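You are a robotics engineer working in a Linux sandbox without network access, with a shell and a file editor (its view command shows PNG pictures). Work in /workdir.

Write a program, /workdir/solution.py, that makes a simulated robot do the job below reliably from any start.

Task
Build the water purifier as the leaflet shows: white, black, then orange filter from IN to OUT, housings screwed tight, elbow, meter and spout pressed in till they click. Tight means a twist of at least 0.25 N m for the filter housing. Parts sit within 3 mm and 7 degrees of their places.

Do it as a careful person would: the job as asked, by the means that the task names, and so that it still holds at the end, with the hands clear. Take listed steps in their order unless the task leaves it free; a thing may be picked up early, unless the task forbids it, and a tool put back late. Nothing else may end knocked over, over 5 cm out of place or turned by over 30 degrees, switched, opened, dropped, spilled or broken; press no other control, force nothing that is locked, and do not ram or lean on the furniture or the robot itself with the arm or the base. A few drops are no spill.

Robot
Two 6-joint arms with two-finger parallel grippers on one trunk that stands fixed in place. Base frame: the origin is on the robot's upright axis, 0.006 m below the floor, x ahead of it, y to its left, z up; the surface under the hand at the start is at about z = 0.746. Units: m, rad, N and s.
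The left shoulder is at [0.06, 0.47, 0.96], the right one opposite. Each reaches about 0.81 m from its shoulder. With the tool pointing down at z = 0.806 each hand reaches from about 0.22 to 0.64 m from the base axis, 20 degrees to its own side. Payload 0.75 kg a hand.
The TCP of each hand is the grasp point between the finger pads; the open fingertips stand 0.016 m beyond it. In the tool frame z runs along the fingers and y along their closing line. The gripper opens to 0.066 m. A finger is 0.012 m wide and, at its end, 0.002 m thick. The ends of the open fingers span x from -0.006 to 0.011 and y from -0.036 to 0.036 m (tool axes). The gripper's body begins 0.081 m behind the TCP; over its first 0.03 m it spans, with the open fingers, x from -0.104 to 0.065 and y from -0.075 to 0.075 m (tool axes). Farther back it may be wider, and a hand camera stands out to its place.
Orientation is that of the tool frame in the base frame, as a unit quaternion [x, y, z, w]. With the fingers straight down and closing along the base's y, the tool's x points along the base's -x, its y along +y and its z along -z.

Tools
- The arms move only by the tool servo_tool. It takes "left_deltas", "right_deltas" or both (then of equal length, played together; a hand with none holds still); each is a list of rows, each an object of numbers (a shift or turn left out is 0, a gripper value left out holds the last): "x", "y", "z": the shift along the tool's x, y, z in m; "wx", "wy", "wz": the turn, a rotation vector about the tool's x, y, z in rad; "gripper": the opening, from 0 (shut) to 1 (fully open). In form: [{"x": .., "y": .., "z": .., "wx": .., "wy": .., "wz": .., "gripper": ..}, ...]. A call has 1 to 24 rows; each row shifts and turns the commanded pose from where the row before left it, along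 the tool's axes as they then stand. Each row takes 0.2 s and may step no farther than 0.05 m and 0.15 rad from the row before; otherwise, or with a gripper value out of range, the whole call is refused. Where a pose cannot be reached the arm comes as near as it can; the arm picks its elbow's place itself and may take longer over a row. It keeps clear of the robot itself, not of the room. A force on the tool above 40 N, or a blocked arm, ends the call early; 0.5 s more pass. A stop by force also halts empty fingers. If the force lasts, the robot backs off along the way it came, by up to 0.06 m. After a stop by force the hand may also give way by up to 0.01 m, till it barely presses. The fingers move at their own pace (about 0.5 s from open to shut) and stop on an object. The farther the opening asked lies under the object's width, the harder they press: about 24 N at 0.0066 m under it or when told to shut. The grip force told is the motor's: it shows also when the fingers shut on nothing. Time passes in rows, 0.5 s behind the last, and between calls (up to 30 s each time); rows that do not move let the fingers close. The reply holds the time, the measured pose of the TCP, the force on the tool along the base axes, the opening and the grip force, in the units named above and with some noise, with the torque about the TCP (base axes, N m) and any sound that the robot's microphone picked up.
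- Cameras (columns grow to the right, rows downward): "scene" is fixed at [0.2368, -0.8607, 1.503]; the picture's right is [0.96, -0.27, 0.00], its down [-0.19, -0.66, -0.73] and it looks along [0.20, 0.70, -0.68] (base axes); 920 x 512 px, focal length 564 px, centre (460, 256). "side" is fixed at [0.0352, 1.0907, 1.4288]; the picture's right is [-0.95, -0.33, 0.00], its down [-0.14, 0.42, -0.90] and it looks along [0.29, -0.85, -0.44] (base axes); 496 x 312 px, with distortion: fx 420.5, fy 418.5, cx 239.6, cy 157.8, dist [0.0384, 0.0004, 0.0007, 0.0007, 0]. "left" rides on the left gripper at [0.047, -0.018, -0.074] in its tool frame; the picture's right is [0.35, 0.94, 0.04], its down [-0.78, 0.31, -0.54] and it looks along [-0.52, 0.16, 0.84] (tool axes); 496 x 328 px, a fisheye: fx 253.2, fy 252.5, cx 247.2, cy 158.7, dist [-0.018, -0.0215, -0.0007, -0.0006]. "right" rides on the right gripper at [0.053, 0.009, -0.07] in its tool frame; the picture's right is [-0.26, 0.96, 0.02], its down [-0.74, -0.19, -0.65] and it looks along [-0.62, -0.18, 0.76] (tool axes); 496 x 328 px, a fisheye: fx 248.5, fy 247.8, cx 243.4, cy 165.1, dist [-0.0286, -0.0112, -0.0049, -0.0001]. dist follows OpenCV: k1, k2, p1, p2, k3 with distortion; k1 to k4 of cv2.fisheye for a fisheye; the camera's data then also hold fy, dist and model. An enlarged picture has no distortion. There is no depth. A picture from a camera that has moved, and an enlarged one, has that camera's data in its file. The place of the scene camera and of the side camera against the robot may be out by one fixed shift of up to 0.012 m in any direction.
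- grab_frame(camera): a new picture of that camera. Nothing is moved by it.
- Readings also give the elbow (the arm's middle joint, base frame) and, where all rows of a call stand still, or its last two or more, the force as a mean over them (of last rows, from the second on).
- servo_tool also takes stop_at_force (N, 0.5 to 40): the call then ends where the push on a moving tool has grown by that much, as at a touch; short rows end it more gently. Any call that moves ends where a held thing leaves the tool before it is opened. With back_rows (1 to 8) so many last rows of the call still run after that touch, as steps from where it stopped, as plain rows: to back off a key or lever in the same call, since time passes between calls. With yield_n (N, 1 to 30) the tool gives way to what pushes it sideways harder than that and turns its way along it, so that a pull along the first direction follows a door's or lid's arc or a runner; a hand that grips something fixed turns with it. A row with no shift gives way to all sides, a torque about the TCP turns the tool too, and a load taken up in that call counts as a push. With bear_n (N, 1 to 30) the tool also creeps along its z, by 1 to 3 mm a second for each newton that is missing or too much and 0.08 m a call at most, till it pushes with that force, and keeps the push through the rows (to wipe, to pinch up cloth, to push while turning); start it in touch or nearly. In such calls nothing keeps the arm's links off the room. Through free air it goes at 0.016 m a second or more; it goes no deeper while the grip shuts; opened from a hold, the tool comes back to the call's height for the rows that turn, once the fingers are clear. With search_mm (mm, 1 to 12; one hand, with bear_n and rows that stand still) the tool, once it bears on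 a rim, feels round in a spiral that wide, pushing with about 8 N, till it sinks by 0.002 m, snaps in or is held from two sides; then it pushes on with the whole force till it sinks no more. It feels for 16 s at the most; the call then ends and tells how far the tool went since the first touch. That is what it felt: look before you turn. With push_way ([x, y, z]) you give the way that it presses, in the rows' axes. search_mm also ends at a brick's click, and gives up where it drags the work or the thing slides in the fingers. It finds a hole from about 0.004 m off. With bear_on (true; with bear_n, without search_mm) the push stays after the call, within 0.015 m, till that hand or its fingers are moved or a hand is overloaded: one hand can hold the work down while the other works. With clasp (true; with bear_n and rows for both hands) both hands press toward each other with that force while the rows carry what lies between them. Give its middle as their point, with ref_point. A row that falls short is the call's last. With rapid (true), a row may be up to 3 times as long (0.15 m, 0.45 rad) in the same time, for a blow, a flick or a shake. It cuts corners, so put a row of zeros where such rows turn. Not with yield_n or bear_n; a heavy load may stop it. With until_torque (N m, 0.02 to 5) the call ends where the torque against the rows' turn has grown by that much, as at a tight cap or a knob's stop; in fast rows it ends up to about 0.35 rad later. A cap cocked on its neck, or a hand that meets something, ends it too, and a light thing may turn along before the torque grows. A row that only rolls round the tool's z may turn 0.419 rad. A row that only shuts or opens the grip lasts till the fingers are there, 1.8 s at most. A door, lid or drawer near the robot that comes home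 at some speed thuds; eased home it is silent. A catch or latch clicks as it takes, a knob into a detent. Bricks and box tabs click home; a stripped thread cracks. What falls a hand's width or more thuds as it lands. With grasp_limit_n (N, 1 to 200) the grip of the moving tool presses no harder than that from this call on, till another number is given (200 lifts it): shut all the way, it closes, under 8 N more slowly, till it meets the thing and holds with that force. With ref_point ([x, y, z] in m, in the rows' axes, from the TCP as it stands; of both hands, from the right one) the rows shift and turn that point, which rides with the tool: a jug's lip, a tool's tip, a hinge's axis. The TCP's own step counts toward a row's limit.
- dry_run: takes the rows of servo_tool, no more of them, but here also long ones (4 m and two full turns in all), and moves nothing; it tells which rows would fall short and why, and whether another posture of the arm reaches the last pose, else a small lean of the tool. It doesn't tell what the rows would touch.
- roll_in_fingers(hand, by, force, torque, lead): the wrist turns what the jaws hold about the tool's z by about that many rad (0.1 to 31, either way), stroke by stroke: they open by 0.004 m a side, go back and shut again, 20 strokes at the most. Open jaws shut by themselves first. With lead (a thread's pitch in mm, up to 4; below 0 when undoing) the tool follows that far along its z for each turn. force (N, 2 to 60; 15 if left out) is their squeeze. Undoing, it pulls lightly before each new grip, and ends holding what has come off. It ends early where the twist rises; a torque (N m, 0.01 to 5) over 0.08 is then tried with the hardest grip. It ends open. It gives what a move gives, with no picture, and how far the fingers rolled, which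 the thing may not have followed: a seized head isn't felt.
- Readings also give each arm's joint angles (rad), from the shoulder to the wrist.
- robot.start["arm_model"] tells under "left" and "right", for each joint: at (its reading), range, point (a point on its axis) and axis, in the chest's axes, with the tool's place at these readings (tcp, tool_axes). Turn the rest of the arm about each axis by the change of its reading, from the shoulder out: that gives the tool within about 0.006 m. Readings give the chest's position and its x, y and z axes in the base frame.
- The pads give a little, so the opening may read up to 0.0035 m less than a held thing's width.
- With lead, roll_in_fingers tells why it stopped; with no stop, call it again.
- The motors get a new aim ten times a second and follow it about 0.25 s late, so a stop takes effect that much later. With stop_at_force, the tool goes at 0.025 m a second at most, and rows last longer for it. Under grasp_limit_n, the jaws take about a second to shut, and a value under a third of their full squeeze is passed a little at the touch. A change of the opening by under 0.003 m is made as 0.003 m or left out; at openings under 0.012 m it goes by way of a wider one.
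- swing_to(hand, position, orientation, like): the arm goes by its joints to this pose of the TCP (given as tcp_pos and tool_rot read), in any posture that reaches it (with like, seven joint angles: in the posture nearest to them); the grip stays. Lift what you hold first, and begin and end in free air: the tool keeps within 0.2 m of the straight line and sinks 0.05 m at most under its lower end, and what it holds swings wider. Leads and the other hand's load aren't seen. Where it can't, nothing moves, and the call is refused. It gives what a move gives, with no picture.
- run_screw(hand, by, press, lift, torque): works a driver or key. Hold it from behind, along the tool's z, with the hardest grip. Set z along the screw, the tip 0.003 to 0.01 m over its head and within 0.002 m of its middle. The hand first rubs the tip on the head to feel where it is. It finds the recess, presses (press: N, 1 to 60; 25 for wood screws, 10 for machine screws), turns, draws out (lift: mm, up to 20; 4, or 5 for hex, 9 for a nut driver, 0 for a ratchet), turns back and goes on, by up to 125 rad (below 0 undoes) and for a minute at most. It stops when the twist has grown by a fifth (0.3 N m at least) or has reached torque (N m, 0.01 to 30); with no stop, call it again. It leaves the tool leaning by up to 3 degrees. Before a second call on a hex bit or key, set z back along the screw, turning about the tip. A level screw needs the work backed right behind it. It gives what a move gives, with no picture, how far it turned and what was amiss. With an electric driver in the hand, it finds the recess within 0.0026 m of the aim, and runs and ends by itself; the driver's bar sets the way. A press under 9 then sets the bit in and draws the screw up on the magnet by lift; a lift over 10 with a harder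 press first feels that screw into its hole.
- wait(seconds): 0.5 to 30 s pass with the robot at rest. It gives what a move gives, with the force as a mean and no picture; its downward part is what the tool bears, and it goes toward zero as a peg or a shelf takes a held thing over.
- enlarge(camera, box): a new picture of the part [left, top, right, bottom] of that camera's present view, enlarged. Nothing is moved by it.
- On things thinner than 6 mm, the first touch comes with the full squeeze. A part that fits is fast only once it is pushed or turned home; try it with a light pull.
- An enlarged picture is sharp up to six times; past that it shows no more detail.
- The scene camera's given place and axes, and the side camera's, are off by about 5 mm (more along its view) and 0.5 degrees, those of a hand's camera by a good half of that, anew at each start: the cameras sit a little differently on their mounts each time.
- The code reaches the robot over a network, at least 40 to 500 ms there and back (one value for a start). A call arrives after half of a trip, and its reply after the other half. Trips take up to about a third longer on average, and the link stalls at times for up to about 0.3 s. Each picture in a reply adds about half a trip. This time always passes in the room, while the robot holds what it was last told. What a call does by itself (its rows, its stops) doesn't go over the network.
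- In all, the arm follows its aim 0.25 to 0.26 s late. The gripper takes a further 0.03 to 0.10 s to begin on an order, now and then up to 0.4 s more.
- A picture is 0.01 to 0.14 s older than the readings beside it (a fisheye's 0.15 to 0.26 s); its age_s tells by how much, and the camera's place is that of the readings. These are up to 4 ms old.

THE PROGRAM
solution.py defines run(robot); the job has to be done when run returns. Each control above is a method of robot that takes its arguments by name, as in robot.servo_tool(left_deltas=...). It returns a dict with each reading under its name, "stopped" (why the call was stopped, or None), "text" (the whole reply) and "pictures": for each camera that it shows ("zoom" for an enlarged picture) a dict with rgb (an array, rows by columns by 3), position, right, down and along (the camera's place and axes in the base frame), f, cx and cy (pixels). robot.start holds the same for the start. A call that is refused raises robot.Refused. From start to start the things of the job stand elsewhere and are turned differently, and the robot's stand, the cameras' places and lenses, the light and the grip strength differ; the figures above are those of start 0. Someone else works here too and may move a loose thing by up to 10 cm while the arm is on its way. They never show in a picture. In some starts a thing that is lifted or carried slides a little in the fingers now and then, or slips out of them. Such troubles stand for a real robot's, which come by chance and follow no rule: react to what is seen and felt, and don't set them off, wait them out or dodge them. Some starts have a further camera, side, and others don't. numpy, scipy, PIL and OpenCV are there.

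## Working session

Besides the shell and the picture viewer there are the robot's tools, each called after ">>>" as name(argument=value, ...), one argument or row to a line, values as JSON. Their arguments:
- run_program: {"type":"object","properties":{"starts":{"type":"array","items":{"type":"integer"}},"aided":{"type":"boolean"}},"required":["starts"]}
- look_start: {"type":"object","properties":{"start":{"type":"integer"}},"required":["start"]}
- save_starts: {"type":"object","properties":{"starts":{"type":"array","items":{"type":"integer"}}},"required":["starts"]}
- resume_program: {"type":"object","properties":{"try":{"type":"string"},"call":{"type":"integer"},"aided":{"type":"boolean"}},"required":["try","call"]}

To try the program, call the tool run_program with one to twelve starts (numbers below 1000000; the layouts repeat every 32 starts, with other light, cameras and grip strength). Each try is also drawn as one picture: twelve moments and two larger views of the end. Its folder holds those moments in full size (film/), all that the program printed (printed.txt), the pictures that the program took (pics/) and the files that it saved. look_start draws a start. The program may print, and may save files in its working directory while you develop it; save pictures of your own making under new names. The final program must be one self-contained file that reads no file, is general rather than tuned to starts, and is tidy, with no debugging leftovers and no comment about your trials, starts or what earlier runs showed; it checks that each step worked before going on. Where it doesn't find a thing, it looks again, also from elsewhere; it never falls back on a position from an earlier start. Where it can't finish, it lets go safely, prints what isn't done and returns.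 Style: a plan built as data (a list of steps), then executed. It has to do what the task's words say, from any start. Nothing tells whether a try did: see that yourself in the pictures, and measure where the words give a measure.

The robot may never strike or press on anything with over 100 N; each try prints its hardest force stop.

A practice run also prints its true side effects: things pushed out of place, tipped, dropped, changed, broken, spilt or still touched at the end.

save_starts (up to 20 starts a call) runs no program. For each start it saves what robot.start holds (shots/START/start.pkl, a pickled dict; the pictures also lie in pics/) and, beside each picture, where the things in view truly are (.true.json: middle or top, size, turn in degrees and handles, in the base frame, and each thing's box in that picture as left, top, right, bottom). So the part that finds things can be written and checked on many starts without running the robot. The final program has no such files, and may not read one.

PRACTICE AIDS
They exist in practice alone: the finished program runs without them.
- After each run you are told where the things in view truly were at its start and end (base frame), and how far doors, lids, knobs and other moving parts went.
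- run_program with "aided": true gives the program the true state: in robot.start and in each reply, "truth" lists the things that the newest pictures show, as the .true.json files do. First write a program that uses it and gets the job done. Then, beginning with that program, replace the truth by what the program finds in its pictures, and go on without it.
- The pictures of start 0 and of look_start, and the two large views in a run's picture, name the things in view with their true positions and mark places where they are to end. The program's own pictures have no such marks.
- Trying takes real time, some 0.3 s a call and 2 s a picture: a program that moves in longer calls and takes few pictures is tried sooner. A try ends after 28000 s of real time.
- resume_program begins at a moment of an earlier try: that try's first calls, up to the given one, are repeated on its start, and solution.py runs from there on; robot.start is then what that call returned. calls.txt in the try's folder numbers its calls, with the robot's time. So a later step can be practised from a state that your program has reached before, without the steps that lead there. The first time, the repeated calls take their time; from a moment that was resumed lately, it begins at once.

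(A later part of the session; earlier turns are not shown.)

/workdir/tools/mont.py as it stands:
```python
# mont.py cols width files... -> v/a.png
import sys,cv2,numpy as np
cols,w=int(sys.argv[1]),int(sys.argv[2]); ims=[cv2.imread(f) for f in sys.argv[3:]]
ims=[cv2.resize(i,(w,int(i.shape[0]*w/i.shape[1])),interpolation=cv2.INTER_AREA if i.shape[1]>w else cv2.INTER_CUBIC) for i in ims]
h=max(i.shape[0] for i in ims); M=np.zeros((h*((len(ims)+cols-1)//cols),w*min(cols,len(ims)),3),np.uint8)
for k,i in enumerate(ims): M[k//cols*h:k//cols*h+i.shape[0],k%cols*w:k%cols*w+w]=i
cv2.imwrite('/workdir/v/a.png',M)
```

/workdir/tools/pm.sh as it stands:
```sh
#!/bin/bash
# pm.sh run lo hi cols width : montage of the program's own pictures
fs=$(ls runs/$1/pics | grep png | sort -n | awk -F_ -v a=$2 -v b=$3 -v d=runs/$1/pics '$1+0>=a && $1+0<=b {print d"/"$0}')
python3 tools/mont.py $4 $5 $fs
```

```bash
cd /workdir && cat src/d_view.py; grep -n "class Finder" -A 140 src/i_move.py
```

```text
# ---------------------------------------------------------------------------------------------------- pictures

CONTRASTS = np.array([[0.33, 0.34, 0.33], [1, -1, 0], [0.5, 0.5, -1]], np.float32).T
Sight = namedtuple("Sight", "points pixels normals weights colours spots spot_colours share")
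Fit = namedtuple("Fit", "pose information pull edge_share colour_share seen_share extent count")


def likeness(rgb, colour):
    """How well, from 0 to 1, the pixels match the colour, which is a row of the colour table."""
    logs = np.log(np.maximum(rgb, 0) + 12)
    bright = np.log(np.maximum(rgb @ CONTRASTS[:, 0], 0) + 12)
    off = (((logs[..., 0] - logs[..., 1] - colour[..., 0]) / colour[..., 2]) ** 2
           + ((logs[..., 2] - logs[..., 1] - colour[..., 1]) / colour[..., 3]) ** 2
           + (np.maximum(np.maximum(colour[..., 4] - bright, bright - colour[..., 5]), 0) / 0.25) ** 2)
    return 1 / (1 + off * off)


def sample(image, pixels, border=cv2.BORDER_CONSTANT, method=cv2.INTER_LINEAR):
    return cv2.remap(image, np.clip(pixels, -9, 9999).astype(np.float32), None, method, borderMode=border)


def balanced(normals, weights):
    """Weights that sum to one and let no single direction of edges outweigh the others."""
    some = slice(None, None, 1 + len(weights) // 100)
    alike = np.square(np.square(np.square(normals @ normals[some].T))) @ weights[some] / weights[some].sum()
    weights = weights / (alike + 0.05)
    return weights / weights.sum()


def main_colours(sight):
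    counts = np.bincount(sight.spot_colours, minlength=1)
    return np.flatnonzero(counts > 0.2 * counts.sum())


def picture_pose(picture):
    u, _, vt = np.linalg.svd(np.c_[picture["right"], picture["down"], picture["along"]])
    return pose(picture["position"], u @ vt)


class View:
    """A picture without distortion. Its poses and points are in the frame of its camera; a thing counts as found in
    it only if the least share of its edges shows."""

    def __init__(self, picture, camera):
        self.camera, self.least_share = camera, 0.3
        self.image = cv2.GaussianBlur(picture["rgb"].astype(np.float32), (0, 0), 0.7)
        self.size = np.array(self.image.shape[1::-1])
        self.focal = float(picture["f"])
        self.centre = np.array([picture["cx"], picture["cy"]]) - 0.5
        self.layers = {}

    def project(self, points):
        return points[..., :2] * (self.focal / np.maximum(points[..., 2:], MM)) + self.centre

    def shows(self, points, border=4):
        pixels = self.project(points)
        return (points[..., 2] > 0.02) & (pixels > border).all(-1) & (pixels < self.size - 1 - border).all(-1)

    def layer(self, name, shrink):
        """The picture, its edge directions or its likeness to a colour, made smaller by that factor."""
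        if (name, shrink) == ("image", 1):
            return self.image
        if (name, shrink) not in self.layers:
            while sum(layer.nbytes for layer in self.layers.values()) > 5e7:
                del self.layers[next(iter(self.layers))]
            if name == "image":
                layer = cv2.resize(self.image, None, fx=1 / shrink, fy=1 / shrink, interpolation=cv2.INTER_AREA)
            elif name == "edges":
                a = b = 0
                for contrast in CONTRASTS.T[::-1]:
                    mixed = self.layer("image", shrink) @ contrast
                    dx, dy = (cv2.Sobel(mixed, -1, *order, scale=0.25) for order in ((1, 0), (0, 1)))
                    a, b = a + dx * dx - dy * dy, b + 2 * dx * dy
                scale = 1 / (cv2.magnitude(a, b) + (0.09 * (mixed + 40)) ** 2)
                layer = cv2.GaussianBlur(cv2.merge([a * scale, b * scale]), (0, 0), 0.8)
            else:
                layer = np.vstack([likeness(strip, COLOUR_TABLE[name])
                                   for strip in np.array_split(self.layer("image", shrink), 8)])
            self.layers[name, shrink] = layer
        return self.layers[name, shrink]

    def sight(self, shape, place, screens=()):
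        """What shows of the shape at that place, behind the screens, which are pairs of a shape and its place."""
        eye = inverse(place)[:3, 3]
        local = np.vstack([shape.outline(eye), shape.spots[:, :3]])
        points, count = apply(place, local), len(shape.edges)
        facing = ~shape.hides(local, eye)
        if shape.bounds[1] > 0.04:
            facing[facing] = ~shape.hides(local[facing] + 0.05 * unit(eye - local[facing]), eye, 3 * MM)
        facing[count:] &= (shape.spot_normals * unit(eye - local[count:])).sum(1) > 0.2
        if shape.top_lit:
            facing[count:] &= shape.spot_normals @ (self.camera.pose @ place)[2, :3] > 0.7
        seen = facing & self.shows(points)
        for screen, screen_place in screens:
            back = inverse(screen_place)
            seen[seen] = ~screen.hides(apply(back, points[seen]), back[:3, 3], MM)
        spots, points = points[count:][seen[count:]], points[:count]
        pixels = self.project(points)
        strides = self.project(points + shape.edges[:, 3:6] @ place[:3, :3].T * shape.edges[:, 7:8]) - pixels
        lengths = np.linalg.norm(strides, axis=1)
        normals, keep = unit(strides)[:, ::-1] * (-1, 1), seen[:count]
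        return Sight(points[keep], pixels[keep], normals[keep], np.minimum(lengths[keep] / 4, 1),
                     shape.edges[keep, 8].astype(int), spots, shape.spots[seen[count:], 3].astype(int),
                     keep.sum() / max(facing[:count].sum(), 1))

    def _read(self, name, shrink, points, shifts):
        x, y, z = (np.add.outer(a, b, dtype=np.float32) for a, b in zip(shifts.T, points.T))
        scale, centre = self.focal / shrink / np.maximum(z, MM), ((self.centre + 0.5) / shrink - 0.5).tolist()
        return cv2.remap(self.layer(name, shrink), (x * scale + centre[0]).astype(np.float32, copy=False),
                         (y * scale + centre[1]).astype(np.float32, copy=False), cv2.INTER_LINEAR)

    def colour_scores(self, sight, shifts, shrink=1):
        """How well the colours of the sight match the picture after each of the shifts."""
        shares = []
        for colour in main_colours(sight):
            spots = sight.spots[sight.spot_colours == colour]
            shares.append(self._read(colour, shrink, spots[::1 + len(spots) // 12], shifts).mean(1))
        return (np.mean(shares, axis=0) + np.min(shares, axis=0)) / 2 if shares else np.full(len(shifts), 0.7)

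    def search(self, sight, shifts, step, least_colour=0.0):
        """How well the sight matches the picture after each of the shifts, which lie a step apart."""
        scores = np.zeros(len(shifts))
        if len(sight.points) < 10:
            return scores
        shrink = 2.0 ** (max(0, round(2 * np.log2(step * self.focal / sight.points[:, 2].mean() / 1.5))) / 2)
        colours = self.colour_scores(sight, shifts, shrink)
        likely = np.flatnonzero(colours >= least_colour)
        if len(likely):
            some = slice(None, None, 1 + len(sight.points) // 120)
            (x, y), weights = sight.normals[some].T, balanced(sight.normals[some], sight.weights[some])
            edges = self._read("edges", shrink, sight.points[some], shifts[likely])
            match = np.maximum(edges[..., 0] * (x * x - y * y) + edges[..., 1] * (2 * x * y), -0.1)
            scores[likely] = match @ weights * (0.3 + 0.7 * colours[likely])
        return scores

    def match(self, sight, spread):
        """For each edge point, how far along its normal the best edge of the picture lies, and how clear that is."""
        steps = np.arange(-np.ceil(2 * spread) - 3, np.ceil(2 * spread) + 3.1, 0.5)
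        lines = sight.pixels[:, None] + sight.normals[:, None] * steps[:, None]
        along = (sight.normals[:, ::-1] * (1, -1))[:, None]
        profiles = sum(sample(self.image, lines + k * along, cv2.BORDER_REPLICATE, cv2.INTER_CUBIC)
                       for k in (-1, 0, 1)) / 3
        slope = np.linalg.norm((profiles[:, 4:] - profiles[:, :-4]) @ CONTRASTS, axis=2)
        before, here, after = slope[:, :-2], slope[:, 1:-1], slope[:, 2:]
        contrast = here / (profiles[:, 3:-3] @ CONTRASTS[:, 0] + 40)
        alike = likeness(profiles, COLOUR_TABLE[sight.colours][:, None])
        bounding = 0.35 + 0.4 * np.abs(alike[:, 6:] - alike[:, :-6]) + 0.25 * np.maximum(alike[:, 6:], alike[:, :-6])
        clear = ((here >= before) & (here > after) & (contrast > 0.03)) * contrast / (contrast + 0.1) * bounding
        best = (np.arange(len(clear)), (clear * np.exp(-0.5 * (steps[3:-3] / spread) ** 2)).argmax(1))
        bend = np.minimum(before[best] - 2 * here[best] + after[best], -1e-6)
        return steps[3:-3][best[1]] + np.clip(0.25 * (before[best] - after[best]) / bend, -0.5, 0.5), clear[best]

    def slopes(self, sight, pivot):
        """How each edge point moves along its normal with a twist about the pivot."""
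        points = sight.points
        rates = np.c_[sight.normals, -(sight.normals * points[:, :2]).sum(1) / points[:, 2]]
        rates *= self.focal / points[:, 2:]
        return np.c_[rates, cross(points - pivot, rates)]

    def fit(self, shape, place, expected, doubt, screens=(), reach=2 * MM):
        """Draws the shape from the place onto the edges within reach; the expected place and its doubt restrain it."""
        restraint = np.linalg.inv(doubt + np.diag(np.square([0.3 * MM] * 3 + [0.3 * DEG] * 3)))
        sight = self.sight(shape, place, screens)
        if len(sight.points) < 12:
            return None
        scale = self.focal / np.median(sight.points[:, 2])
        noise = np.hypot(0.4, 0.15 * MM * scale)
        for spread in np.geomspace(np.clip(reach * scale, 2.5, 12), 1.0 + noise / 2, 5):
            offsets, clear = self.match(sight, spread)
            slopes, twist, gone = self.slopes(sight, place[:3, 3]), np.zeros(6), twist_between(expected, place)
            for _ in range(3):
                weights = clear * sight.weights / (1 + ((offsets - slopes @ twist) / (0.6 * spread)) ** 2) ** 1.5
                weights *= 30 / max(weights.sum(), 8) / noise ** 2
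                information = slopes.T @ (slopes * weights[:, None])
                twist = np.linalg.solve(information + restraint, slopes.T @ (weights * offsets) - restraint @ gone)
            offsets = offsets - slopes @ twist
            share = balanced(sight.normals, sight.weights) @ ((clear > 0.1) & (np.abs(offsets) < 0.6 + noise))
            place = nudged(place, twist)
            sight = self.sight(shape, place, screens)
            if len(sight.points) < 12:
                return None
        spots = sample(self.image, self.project(sight.spots)[None])[0] if len(sight.spots) else np.zeros((0, 3))
        alike = likeness(spots, COLOUR_TABLE[sight.spot_colours])
        colours = [alike[sight.spot_colours == colour].mean() for colour in main_colours(sight)]
        return Fit(place, information, slopes.T @ (weights * offsets), share, min(colours, default=0.7), sight.share,
                   2 * norm(sight.pixels.std(0)) / scale, sight.weights.sum())

    def find(self, shape, expected, doubt, screens=()):
        """The best fit of the shape within the doubt of the expected place, if any."""
        sight = self.sight(shape, expected, screens)
        if len(sight.points) < 12:
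            return None
        middle = sight.points.mean(0)
        scale = self.focal / middle[2]
        extent = norm(sight.pixels.std(0)) / scale
        slopes = self.slopes(sight, middle) / scale
        moves = slopes.T @ slopes / len(slopes)
        bends = moves[3:, 3:] - moves[3:, :2] @ np.linalg.solve(moves[:2, :2] + 1e-4 * np.eye(2), moves[:2, 3:])
        root = np.linalg.cholesky(doubt[3:, 3:] + 1e-10 * np.eye(3))
        strengths, ways = np.linalg.eigh(root.T @ bends @ root)
        blur, widest = np.sqrt(np.maximum(strengths[1:], 0)) * 2
        blur = max(blur, 2 / scale, widest / 5)
        swing = doubt[:, 3:] @ np.linalg.solve(root.T, ways[:, 2])
        turns = int(1.3 * widest / blur)
        narrow = doubt - np.outer(swing, swing) * (1 - 1 / (1 + 2 * turns) ** 2)
        arm = lever(middle - expected[:3, 3])[:3]
        shifts, odds, step = shift_grid(arm @ narrow @ arm.T, middle, extent, max(1.5 / scale, 0.4 * MM, blur / 2))
        guesses, scores = [], []
        for sigmas in np.arange(-turns, turns + 1) * 2 * blur / max(widest, 1e-9):
            place = nudged(expected, swing * sigmas)
            found = self.search(self.sight(shape, place, screens) if sigmas else sight, shifts, step)
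            found *= 1 - 0.02 * (odds + sigmas ** 2)
            for i in peaks(shifts, found, 3 * step + blur, 2, 0):
                guesses.append(shifted(place, shifts[i]))
                scores.append(found[i])
        fits = [self.fit(shape, guesses[i], expected, doubt, screens, step + blur)
                for i in np.argsort(scores)[::-1][:3] if scores[i] > 0.8 * max(scores)]
        return max(filter(None, fits), key=quality, default=None)

    def find_any(self, shape, expected, doubt, screens, twins):
        """The best fit of the shape at the expected place or at a twin of that, and the offset of its place."""
        best = self.find(shape, expected, doubt, screens), pose()
        for twin in twins:
            arm = lever(expected[:3, :3] @ twin[:3, 3])
            fit = self.find(shape, expected @ twin, arm @ doubt @ arm.T, screens)
            if fit and (not best[0] or outdoes(fit, best[0])):
                best = fit, twin
        return best


def shift_grid(covariance, middle, extent, finest):
    """Shifts that fill the doubt of a thing's place in the camera, their squared sigmas, and their step."""
    squash = np.diag([1, 1, extent / norm(middle)]) @ turn_onto(Z, unit(middle)).T
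    variances, ways = np.linalg.eigh(squash @ covariance @ squash.T)
    widths = 3 * np.sqrt(np.maximum(variances, 1e-12))
    step = max(finest, np.sqrt(widths[1] * widths[2]) / 20, np.prod(widths) ** (1 / 3) / 7)
    lines = [np.arange(-count, count + 1) * step for count in np.round(widths / step).astype(int)]
    cells = np.stack(np.meshgrid(*lines), -1).reshape(-1, 3)
    odds = np.sum((3 * cells / (widths + step)) ** 2, axis=1)
    return cells[odds <= 9] @ ways.T @ np.linalg.inv(squash).T, odds[odds <= 9], step


def quality(fit):
    return fit.edge_share * (0.5 + 0.5 * fit.colour_share)


def outdoes(fit, other):
    """Whether a fit is clearly better than another; it speaks for a fit if it explains many more edges."""
    more = np.log(fit.count / other.count)
    return quality(fit) + 0.6 * (more - np.clip(more, -0.2, 0.2)) > quality(other) + 0.02


def peaks(places, scores, apart, count, least):
    """The indices of the best scores whose places lie apart."""
    scores, best = np.array(scores, float), []
    while len(best) < count and len(scores) and scores.max() >= least:
        best.append(scores.argmax())
        scores[np.linalg.norm(places - places[best[-1]], axis=1) < apart] = -np.inf
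    return best
105:class Finder(Mover):
106-    """Finds the things, and finds them again."""
107-
108-    def survey(self):
109-        """Finds the manifold, aligns the fixed cameras by it, and looks through them for all else."""
110-        cell = self.cell
111-        if not (cell.manifold.parent or self.locate(cell.manifold)):
112-            raise Trouble("the manifold was not found")
113-        self.park_both()
114-        cell.watch(cell.manifold, cell.fixed_cameras)
115-        for name in cell.fixed_cameras:
116-            if len(cell.known) < len(cell.things):
117-                cell.survey(name, cell.panorama(name))
118-
119-    def calibrate(self, side):
120-        """Learns the errors of an arm and of its camera from views of the manifold and of the fingers."""
121-        cell, arm, good = self.cell, self.cell.arms[side], 0
122-        point = apply(cell.manifold.pose, np.array([-0.03, 0.04 if side == "left" else -0.04, 0]))
123-        for i, goal in enumerate(viewpoints(cell, arm, point, 7)):
124-            self.set_opening(arm, FULL_OPENING if i % 2 == 0 else 40 * MM)
125-            self.travel(arm, goal)
126-            view = cell.panorama(side)
127-            if i < 4:
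128-                cell.see_fingers(view, arm)
129-            good += bool(cell.see(view, cell.manifold))
130-            if good > 3:
131-                cell.survey(side, view)
132-        if good < 4:
133-            raise Trouble(f"the {side} hand's camera did not see the manifold often enough")
134-
135-    def stations(self, point, count, across=None):
136-        """Brings the nearer hand's camera to places from which it faces the point; gives its name at each."""
137-        arm = self.cell.arms[min(HANDS, key=lambda side: norm(SHOULDERS[side] - point))]
138-        for goal in viewpoints(self.cell, arm, point, count, across):
139-            self.set_opening(arm, FULL_OPENING)
140-            self.travel(arm, goal)
141-            yield arm.side
142-
143-    def close_views(self, spot, radius, count):
144-        """Views of the table round the spot through a hand's camera, each with the region to search."""
145-        point = np.r_[spot[:2], self.cell.table.pose[2, 3]]
146-        for name in self.stations(point, count):
147-            yield name, self.cell.photo(name, point, radius + 0.05), (point, radius)
148-
149-    def views(self, last_seen):
150-        """Views that may show a missing thing, the likeliest first; no two rounds of the table are quite alike."""
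151-        if last_seen is not None:
152-            yield from self.close_views(last_seen, 0.14, 2)
153-        self.park_both()
154-        for name in self.cell.fixed_cameras:
155-            yield name, self.cell.panorama(name), None
156-        for y, x in itertools.product((0.1, 0.4, -0.15, -0.5), (0.38, 0.65)):
157-            yield from self.close_views(self.random.uniform(-0.04, 0.04, 2) + (x, y), 0.24, 1)
158-
159-    def see_in_port(self, thing, local):
160-        """Tells whether a bent fitting is seen near that pose on the manifold. One view may mistake its turn, so it is
161-        looked at from five sides, and the median of what they tell is taken."""
162-        cell, twists = self.cell, []
163-        thing.set(cell.manifold, local, PORT_DOUBT)
164-        self.park_both()
165-        stations = self.stations(thing.middle, 5 - len(cell.fixed_cameras), thing.pose[:3, 1])
166-        for name in itertools.chain(cell.fixed_cameras, stations):
167-            if any(cell.watch(thing, [name], [cell.manifold], 0.08)):
168-                twists.append(twist_between(local, thing.local))
169-            thing.set(cell.manifold, local, PORT_DOUBT)
170-        if len(twists) > 1:
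171-            thing.set(cell.manifold, nudged(local, np.median(twists, axis=0)), spreads(0.4, np.array([0.5, 0.5, 0.8])))
172-        return len(twists) > 1
173-
174-    def see_at(self, thing, base, local):
175-        """Tells whether the thing is seen near that pose on the base; if not, it counts as lost."""
176-        cell = self.cell
177-        thing.set(base, local, rest_doubt(thing.kind, local, 3, 4) if base is cell.table else SEAT_DOUBT)
178-        near = [side for side in HANDS if norm(cell.cameras[side].pose[:3, 3] - thing.middle) < 0.45]
179-        if base is cell.table:
180-            seen = any(cell.watch(thing, near)) or any(cell.watch(thing, cell.fixed_cameras))
181-        elif thing.kind.round:
182-            seen = any(cell.watch(thing, near + cell.fixed_cameras, [base], max(0.05, thing.shape.bounds[1] + 0.02)))
183-        else:
184-            seen = self.see_in_port(thing, local)
185-        if not seen:
186-            thing.lose()
187-        return seen
188-
189-    def locate(self, thing, guess=None):
190-        """Looks for a lost thing at the guess (a base and a pose on it) and in every way that it may rest."""
191-        cell = self.cell
192-        for name, view, near in self.views(thing.last_seen):
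193-            if guess:
194-                self.see_at(thing, *guess)
195-            if not thing.parent and thing.name in FITTINGS:
196-                if not cell.holder.parent:
197-                    cell.search(name, view, [cell.holder], (-Z,), near)
198-                cell.search_sockets(name, view, thing)
199-            if not thing.parent:
200-                cell.search(name, view, [thing], thing.kind.downs, near, (0, MANIFOLD_HEIGHT))
201-            if thing.parent:
202-                return True
203-        thing.blanks.clear()
204-        return False
205-
206-    def find_the_rest(self):
207-        """Looks from elsewhere for the parts that the first views did not show."""
208-        cell, views = self.cell, self.views(None)
209-        while cell.missing and (found := next(views, None)):
210-            cell.survey(*found[:2], any_face=True)
211-        cell.mark_ground()
```

View /workdir/runs/053_start209/film.png

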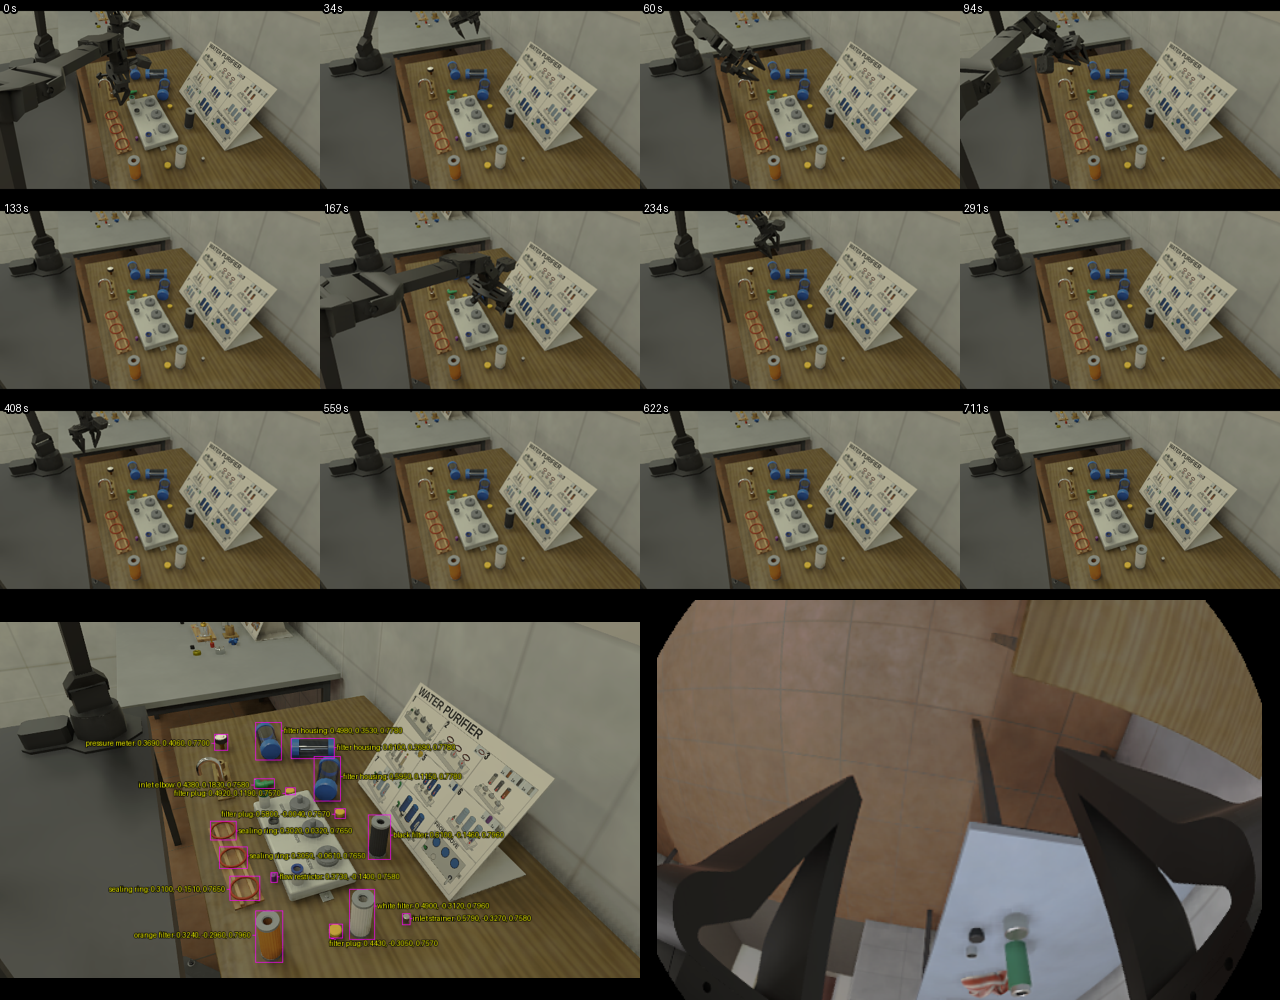

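```bash
cd /workdir && ls tools exp && cat tools/dev.py exp/full.py
```

```text
exp:
base.py
e1.py
f1.py
far.py
full.py
probe.py
r.py
spout.py
survey.py
topple.py

tools:
arch.py
armfit.py
ba.py
build.sh
calls.py
dev.py
ed.py
ends.sh
f.sh
fits.py
gauge.py
gdraw.py
ghost.py
inhand.py
lib.py
log.sh
models0.py
models1.py
mont.py
near.py
off.py
plan_test_old.py
pm.sh
poses.py
reach.py
recall.py
replay.py
roll.py
seq.py
shut.py
snaps.py
unused.py

# ---- development wrapper (not part of the final program)
import os, sys, time, pickle, types, traceback, resource, io, re
np.set_printoptions(precision=1, suppress=True, linewidth=220)
DEV = types.SimpleNamespace(log=open('log.txt', 'w', buffering=1), calls=0, t=0.0, pics=0, n=0, data=[], last=None, truth=None, words=None)
def dlog(*a): print('%4d %6.1f' % (DEV.calls, DEV.t), *a, file=DEV.log)
class Spy:
    def __init__(s, robot): s._r = robot; s.start = robot.start; s.Refused = robot.Refused
    def __getattr__(s, name):
        if name.startswith('_'): raise AttributeError(name)
        f = getattr(s._r, name)
        def call(**k):
            DEV.calls += 1; r = f(**k); DEV.t = r.get('time', DEV.t); DEV.pics += name == 'enlarge'
            if 'time' in r: DEV.last = {a: b for a, b in r.items() if a not in ('pictures', 'truth')}
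            if r.get('truth'): DEV.truth = r['truth']
            if r.get('stopped'): dlog('STOPPED', r['stopped'])
            if r.get('heard'): dlog('SOUND', r['heard'])
            return r
        return call
def overlay(v, shape, places, screens, text, size=360):
    ss = [v.sight(shape, p, screens) for p in places]; px = np.vstack([s.pixels for s in ss])
    if not len(px): return
    lo, hi = px.min(0), px.max(0); c = (lo + hi) / 2; r = (hi - lo).max() * .6 + 12; k = size / (2 * r); off = size / 2 - k * c
    im = cv2.warpAffine(v.image.clip(0, 255).astype(np.uint8), np.array([[k, 0, off[0]], [0, k, off[1]]]), (size, size), flags=cv2.INTER_CUBIC)
    for s, col in zip(ss, ((0, 255, 255), (255, 0, 255))):
        for x, y in np.round(s.pixels * k + off).astype(int):
            if 0 <= x < size - 1 and 0 <= y < size: im[y, x:x + 2] = col
    cv2.putText(im, text, (2, 12), 0, .42, (255, 255, 0), 1); os.makedirs('fit', exist_ok=True); DEV.n += 1
    cv2.imwrite('fit/%04d_%03d.jpg' % (DEV.calls, DEV.n % 1000), im[..., ::-1], [cv2.IMWRITE_JPEG_QUALITY, 92])
def patch(cls, name):
    def deco(f):
        old = getattr(cls, name); setattr(cls, name, lambda *a, **k: f(old, *a, **k)); return f
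    return deco
def mmdeg(t): return np.r_[t[:3] / MM, t[3:] / DEG]
@patch(View, 'find')
def _(old, v, shape, expected, doubt, screens=()):
    f = old(v, shape, expected, doubt, screens); DEV.fit = (f, shape, expected, screens); return f
@patch(View, 'find_any')
def _(old, v, shape, expected, doubt, screens, twins):
    f, twin = old(v, shape, expected, doubt, screens, twins); DEV.fit = (f, shape, expected @ twin, screens); DEV.twin = twin[:3, :3].trace() < 2; return f, twin
def _seen(cell, v, name, ok):
    cam = [n for n, c in cell.cameras.items() if c is v.camera][0]
    if DEV.fit is None: return
    f, shape, expected, screens = DEV.fit
    t = '%s %s %s%s' % (cam, name, ok, ' TWIN' * (name != 'fingers' and bool(DEV.twin))) + (' e%.2f c%.2f s%.2f' % (f.edge_share, f.colour_share, f.seen_share) if f else '')
    dlog('   see', t, mmdeg(twist_between(expected, f.pose)) if f else '')
    overlay(v, shape, [expected] + ([f.pose] if f else []), screens, '%d ' % DEV.calls + t)
@patch(Cell, 'see')
def _(old, cell, v, thing):
    DEV.fit = None; ok = old(cell, v, thing); _seen(cell, v, thing.name, ok); return ok
@patch(Cell, 'see_fingers')
def _(old, cell, v, arm):
    DEV.fit = None; ok = old(cell, v, arm); _seen(cell, v, 'fingers', ok); return ok
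@patch(Cell, 'search')
def _(old, cell, name, v, things, *a, **k):
    t = time.process_time(); old(cell, name, v, things, *a, **k)
    dlog('  search', name, things[0].name, '%d/%d' % (sum(bool(x.parent) for x in things), len(things)), '%.1fs' % (time.process_time() - t))
@patch(Mover, 'follow')
def _(old, w, arm, path, push=None, *a, **k):
    q0 = arm.joints.read.copy(); off = arm.joints.offsets.copy(); s = arm.side
    try: r = old(w, arm, path, push, *a, **k)
    except Trouble:
        dlog('  FAILMOVE', s, len(path), mmdeg(twist_between(tool_at(s, path[-1]), tool_at(s, arm.q))), 'dq', (arm.q - path[-1]) * 1e3, 'q', np.round(path[-1], 2).tolist(), 'F', DEV.last[s + '_contact_force']); raise
    dlog('  move', s, len(path), 'err', mmdeg(twist_between(tool_at(s, path[-1]), tool_at(s, arm.q))), 'F', np.array(r[s + '_contact_force']), 'T', r[s + '_wrist_torque'], 'op %.1f' % (arm.opening / MM), '' if push is None else 'push %s' % push)
    DEV.data.append(dict(call=DEV.calls, side=s, q0=q0, path=path - off, q=arm.joints.read.copy(), cmd=arm.drive.command.copy(), push=push, F=r[s + '_contact_force'], T=r[s + '_wrist_torque'], load=arm.load and arm.load.name))
    return r
class _P(pickle.Pickler):
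    def persistent_id(s, o):
        if isinstance(o, Spy): return 'robot'
        if isinstance(o, type) and globals().get(o.__name__) is o and o.__module__ == Cell.__module__: return o.__name__
class _U(pickle.Unpickler):
    def persistent_load(s, p): return s.robot if p == 'robot' else globals()[p]
def dump(worker, tag):
    lenses = worker.cell.lenses; worker.cell.lenses = {n: {**c, 'rgb': c['rgb'].shape} for n, c in lenses.items()}
    os.makedirs('state', exist_ok=True)
    with open('state/%s.pkl' % tag, 'wb') as f: _P(f).dump((worker, DEV.calls, DEV.last))
    worker.cell.lenses = lenses
def undump(path, robot=None):
    u = _U(open(path, 'rb')); u.robot = robot; worker, DEV.calls, DEV.last = u.load()
    worker.cell.lenses = {n: {**c, 'rgb': np.zeros(c['rgb'], np.uint8)} for n, c in worker.cell.lenses.items()}
    return worker
def finish():
    pickle.dump(DEV.data, open('moves.pkl', 'wb'))
    s = 'calls %d pics %d sim %.0fs cpu %.0fs mem %dMB' % (DEV.calls, DEV.pics, DEV.t, time.process_time(), resource.getrusage(0).ru_maxrss / 1024); dlog(s); print(s)
import fcntl, ctypes
@patch(Cell, 'survey')
def _(old, cell, name, v, **k):
    if name in HANDS: return old(cell, name, v, **k)
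    with open('/tmp/survey%d.lock' % (os.getpid() % 2), 'w') as f:
        fcntl.flock(f, fcntl.LOCK_EX); old(cell, name, v, **k); v.layers.clear(); ctypes.CDLL('libc.so.6').malloc_trim(0)

def P(x,y,z,yaw=0): return pose(np.array([x,y,z])*MM,turn(yaw*DEG*Z))
def rel(c,t):
    p=inverse(c.manifold.pose)@t.pose; return np.r_[p[:3,3]/MM,np.arcsin(p[:2,2].clip(-1,1))/DEG,yaw_of(p[:3,0])/DEG]
def snap(w,tag,point,radius=.06,cams=None):
    os.makedirs('snap',exist_ok=True)
    for name in cams or w.cell.fixed_cameras:
        v=w.cell.photo(name,point,radius)
        if v: cv2.imwrite('snap/%04d_%s_%s.jpg'%(DEV.calls,tag,name),v.image.clip(0,255).astype(np.uint8)[...,::-1])
def tilt_of(h): return np.arccos(np.clip(-h[2,2],-1,1))/DEG
@patch(Trouble,'__init__')
def _(old,e,text): old(e,text); dlog('TROUBLE',text); DEV.troubles.append('%d:%s'%(DEV.calls,text.replace('the ','')[:60]))
DEV.troubles=[]
_next_leg=next_leg
def next_leg(cell,things,goal,*a):
    t=time.process_time(); cost,leg=_next_leg(cell,things,goal,*a)
    dlog('LEG',things[0].name,'%.1f'%cost,'%.1fs'%(time.process_time()-t),*([leg.arm.side,'held' if leg.arm.load else '','tilt %.0f>%.0f'%(tilt_of(leg.thing.pose@leg.hold.frame),tilt_of(leg.stop.pose@leg.hold.frame)),'w%.0f'%(leg.hold.width/MM),'from',leg.thing.middle/MM,'to',leg.stop.local[:3,3]/MM,'yaw %.0f'%(yaw_of(leg.stop.local[:3,0])/DEG),leg.last] if leg else []))
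    return cost,leg
@patch(Mover,'glide')
def _(old,w,arm,hand,*a):
    r=old(w,arm,hand,*a)
    if arm.load and norm((arm.load.pose-w.cell.manifold.pose)[:2,3])<.16: dlog('      at',rel(w.cell,arm.load))
    return r
@patch(Mover,'set_opening')
def _(old,w,arm,o):
    old(w,arm,o)
    if o==0: DEV.shut=arm.opening
@patch(Handler,'close_on')
def _(old,w,leg):
    d=mmdeg(twist_between(pose(),inverse(leg.thing.pose@leg.hold.frame)@leg.arm.hand.pose))
    try: old(w,leg)
    finally: dlog('CLOSED',leg.thing.name,'op %.1f of %.1f'%(DEV.shut/MM,leg.hold.width/MM),d)
@patch(Handler,'see_load')
def _(old,w,arm,*a):
    b=inverse(arm.load.local); r=old(w,arm,*a); dlog('  INHAND',arm.load.name,mmdeg(twist_between(b,inverse(arm.load.local)))); return r
@patch(Finder,'see_at')
def _(old,w,t,*a):
    r=old(w,t,*a); dlog('SEEN',t.name,r,rel(w.cell,t) if t.parent else None); return r
@patch(Builder,'swivel')
def _(old,w,leg,a,b,push=None,**k):
    r,got=old(w,leg,a,b,push,**k)
    if push is not None: dlog('TURN %.0f>%.0f got %.1f'%(a/DEG,b/DEG,got/DEG),leg.arm.side,'tilt %.0f'%tilt_of(leg.arm.hand.pose),'T',r[leg.arm.side+'_wrist_torque'])
    return r,got
@patch(Finder,'locate')
def _(old,w,t,*a):
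    r=old(w,t,*a); dlog('LOCATED',t.name,r,t.last_seen/MM if t.last_seen is not None else None,*([t.middle/MM,t.pose[:3,2]] if r else [])); return r
def loud(action):
    def f(*a):
        try: return action(*a)
        except Trouble: raise
        except Exception as e:
            dlog('EXCEPTION',traceback.format_exc()[-900:]); DEV.troubles.append('%d:EXC %s'%(DEV.calls,str(e)[:80])); raise
    return f
def run_steps(robot,steps,w=None,final=True,first=0):
    w=w or Builder(Spy(robot)); res='DONE'
    try:
        for i,step in enumerate(steps,first):
            dlog('STEP',i,step.words); m=attempt(w,step._replace(action=loud(step.action))); dump(w,'s%d'%i)
            if i==3: dlog('MISSING',[t.name for t in w.cell.things if not t.parent])
            if m: res='FAILED %d %s'%(i,step.words); attempt(w,WITHDRAW); break
    except Exception: res='CRASH '+traceback.format_exc()[-500:]; dump(w,'crash')
    dlog(res); print(res,'|'.join(DEV.troubles)[:600])
    if final: snap(w,'end',apply(w.cell.manifold.pose,np.array([-.03,0,.05])),.19)
    finish(); return w
ATTEMPTS=7
def run(robot):
    run_steps(robot,PLAN)
SCREW works: clockwise, 4N push, 1080deg from z=11 to z=5 (pitch 2), torque baseline .05-.15, rises ~1.3 Nm/rad; roll stiffness ~9. After until_torque stop command = measured pose (may back-drive) -> finish with small steps. housing opening 57.5-58.2, plug 22.3. Housing order: middle first.
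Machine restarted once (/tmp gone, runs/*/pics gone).
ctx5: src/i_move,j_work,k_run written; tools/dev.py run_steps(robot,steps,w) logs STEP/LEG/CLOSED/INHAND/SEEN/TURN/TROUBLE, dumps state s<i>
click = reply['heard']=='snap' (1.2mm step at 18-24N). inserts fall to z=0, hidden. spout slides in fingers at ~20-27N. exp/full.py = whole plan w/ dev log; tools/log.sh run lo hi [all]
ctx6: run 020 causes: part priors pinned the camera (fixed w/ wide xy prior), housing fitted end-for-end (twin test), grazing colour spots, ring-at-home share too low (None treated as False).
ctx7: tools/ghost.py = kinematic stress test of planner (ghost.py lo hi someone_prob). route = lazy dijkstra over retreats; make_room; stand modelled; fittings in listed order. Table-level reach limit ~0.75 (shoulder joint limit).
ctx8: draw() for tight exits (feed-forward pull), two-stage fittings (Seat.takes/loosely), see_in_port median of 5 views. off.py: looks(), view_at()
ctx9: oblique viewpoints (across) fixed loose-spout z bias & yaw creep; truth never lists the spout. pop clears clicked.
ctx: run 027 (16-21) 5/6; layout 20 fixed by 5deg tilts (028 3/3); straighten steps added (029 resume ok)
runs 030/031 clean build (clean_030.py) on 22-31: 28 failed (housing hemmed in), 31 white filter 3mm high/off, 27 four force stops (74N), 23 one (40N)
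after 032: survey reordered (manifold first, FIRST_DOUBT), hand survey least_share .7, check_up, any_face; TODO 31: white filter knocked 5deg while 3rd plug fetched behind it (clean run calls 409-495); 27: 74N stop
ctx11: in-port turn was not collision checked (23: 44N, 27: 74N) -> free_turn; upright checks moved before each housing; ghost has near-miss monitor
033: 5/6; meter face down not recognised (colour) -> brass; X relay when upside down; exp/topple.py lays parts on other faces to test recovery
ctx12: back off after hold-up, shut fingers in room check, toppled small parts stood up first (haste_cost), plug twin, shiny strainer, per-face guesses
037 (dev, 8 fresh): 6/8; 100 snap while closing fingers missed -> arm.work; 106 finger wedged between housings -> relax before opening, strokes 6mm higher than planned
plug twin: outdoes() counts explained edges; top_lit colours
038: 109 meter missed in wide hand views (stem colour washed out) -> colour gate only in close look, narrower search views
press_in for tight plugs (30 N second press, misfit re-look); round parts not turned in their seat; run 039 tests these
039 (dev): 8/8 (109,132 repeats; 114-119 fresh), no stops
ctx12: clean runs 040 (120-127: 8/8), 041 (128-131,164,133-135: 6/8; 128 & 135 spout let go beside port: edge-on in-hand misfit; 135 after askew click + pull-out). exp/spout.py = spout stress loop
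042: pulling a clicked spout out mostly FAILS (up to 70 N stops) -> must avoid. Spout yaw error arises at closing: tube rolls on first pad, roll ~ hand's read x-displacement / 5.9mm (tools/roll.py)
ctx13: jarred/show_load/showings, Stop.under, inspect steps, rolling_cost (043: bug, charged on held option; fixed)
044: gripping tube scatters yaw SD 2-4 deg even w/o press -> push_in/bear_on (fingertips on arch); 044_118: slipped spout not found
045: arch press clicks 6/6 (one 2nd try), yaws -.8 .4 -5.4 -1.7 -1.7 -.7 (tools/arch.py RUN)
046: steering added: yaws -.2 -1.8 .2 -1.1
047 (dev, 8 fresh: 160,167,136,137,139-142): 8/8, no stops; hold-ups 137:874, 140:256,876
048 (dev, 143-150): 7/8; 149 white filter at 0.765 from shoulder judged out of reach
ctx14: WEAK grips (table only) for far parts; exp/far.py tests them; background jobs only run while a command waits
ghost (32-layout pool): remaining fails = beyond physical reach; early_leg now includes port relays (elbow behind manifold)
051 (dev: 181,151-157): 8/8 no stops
```

```bash
cd /workdir && ls runs/053_start209/pics | grep png | wc -l; head -100 runs/053_start209/calls.txt | awk '{printf "%s:%s:%s ", $1,$2,substr($4,1,3)}'; tools/pm.sh 053_start209 1 60 10 160
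```

```text
335
1:5.4:ser 2:6.2:ser 3:11.1:ser 4:11.2:enl 5:11.4:enl 6:11.6:enl 7:11.8:enl 8:14.8:enl 9:15.3:enl 10:15.6:enl 11:15.8:enl 12:16.1:enl 13:16.3:enl 14:16.5:enl 15:16.9:enl 16:17.1:enl 17:17.3:enl 18:17.5:enl 19:17.8:enl 20:18.0:enl 21:18.7:enl 22:19.1:enl 23:19.4:enl 24:19.9:enl 25:20.3:enl 26:20.7:enl 27:21.1:enl 28:21.5:enl 29:21.7:enl 30:21.9:enl 31:22.5:enl 32:23.0:enl 33:23.5:enl 34:25.1:enl 35:25.3:enl 36:26.2:enl 37:26.4:enl 38:26.6:enl 39:26.8:enl 40:26.9:enl 41:27.1:enl 42:27.3:enl 43:27.5:enl 44:27.6:enl 45:27.8:enl 46:28.8:ser 47:34.2:ser 48:37.1:ser 49:37.2:enl 50:38.6:ser 51:41.6:ser 52:41.7:enl 53:42.9:ser 54:47.6:ser 55:47.7:enl 56:48.9:ser 57:52.9:ser 58:53.2:enl 59:54.3:ser 60:59.8:ser 61:60.8:ser 62:60.9:enl 63:62.1:ser 64:65.5:ser 65:65.6:enl 66:67.2:ser 67:70.5:ser 68:70.6:enl 69:71.6:ser 70:77.2:ser 71:82.6:ser 72:88.0:ser 73:92.5:ser 74:92.6:enl 75:93.9:ser 76:97.1:ser 77:97.2:enl 78:98.4:ser 79:101.5:ser 80:101.6:enl 81:102.8:ser 82:107.0:ser 83:107.2:enl 84:108.7:ser 85:113.8:ser 86:113.9:enl 87:114.2:enl 88:115.3:ser 89:119.4:ser 90:119.5:enl 91:119.8:enl 92:121.9:ser 93:126.3:ser 94:126.4:enl 95:132.0:ser 96:132.2:enl 97:132.3:enl 98:132.5:enl 99:132.7:enl 100:133.0:enl 
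```

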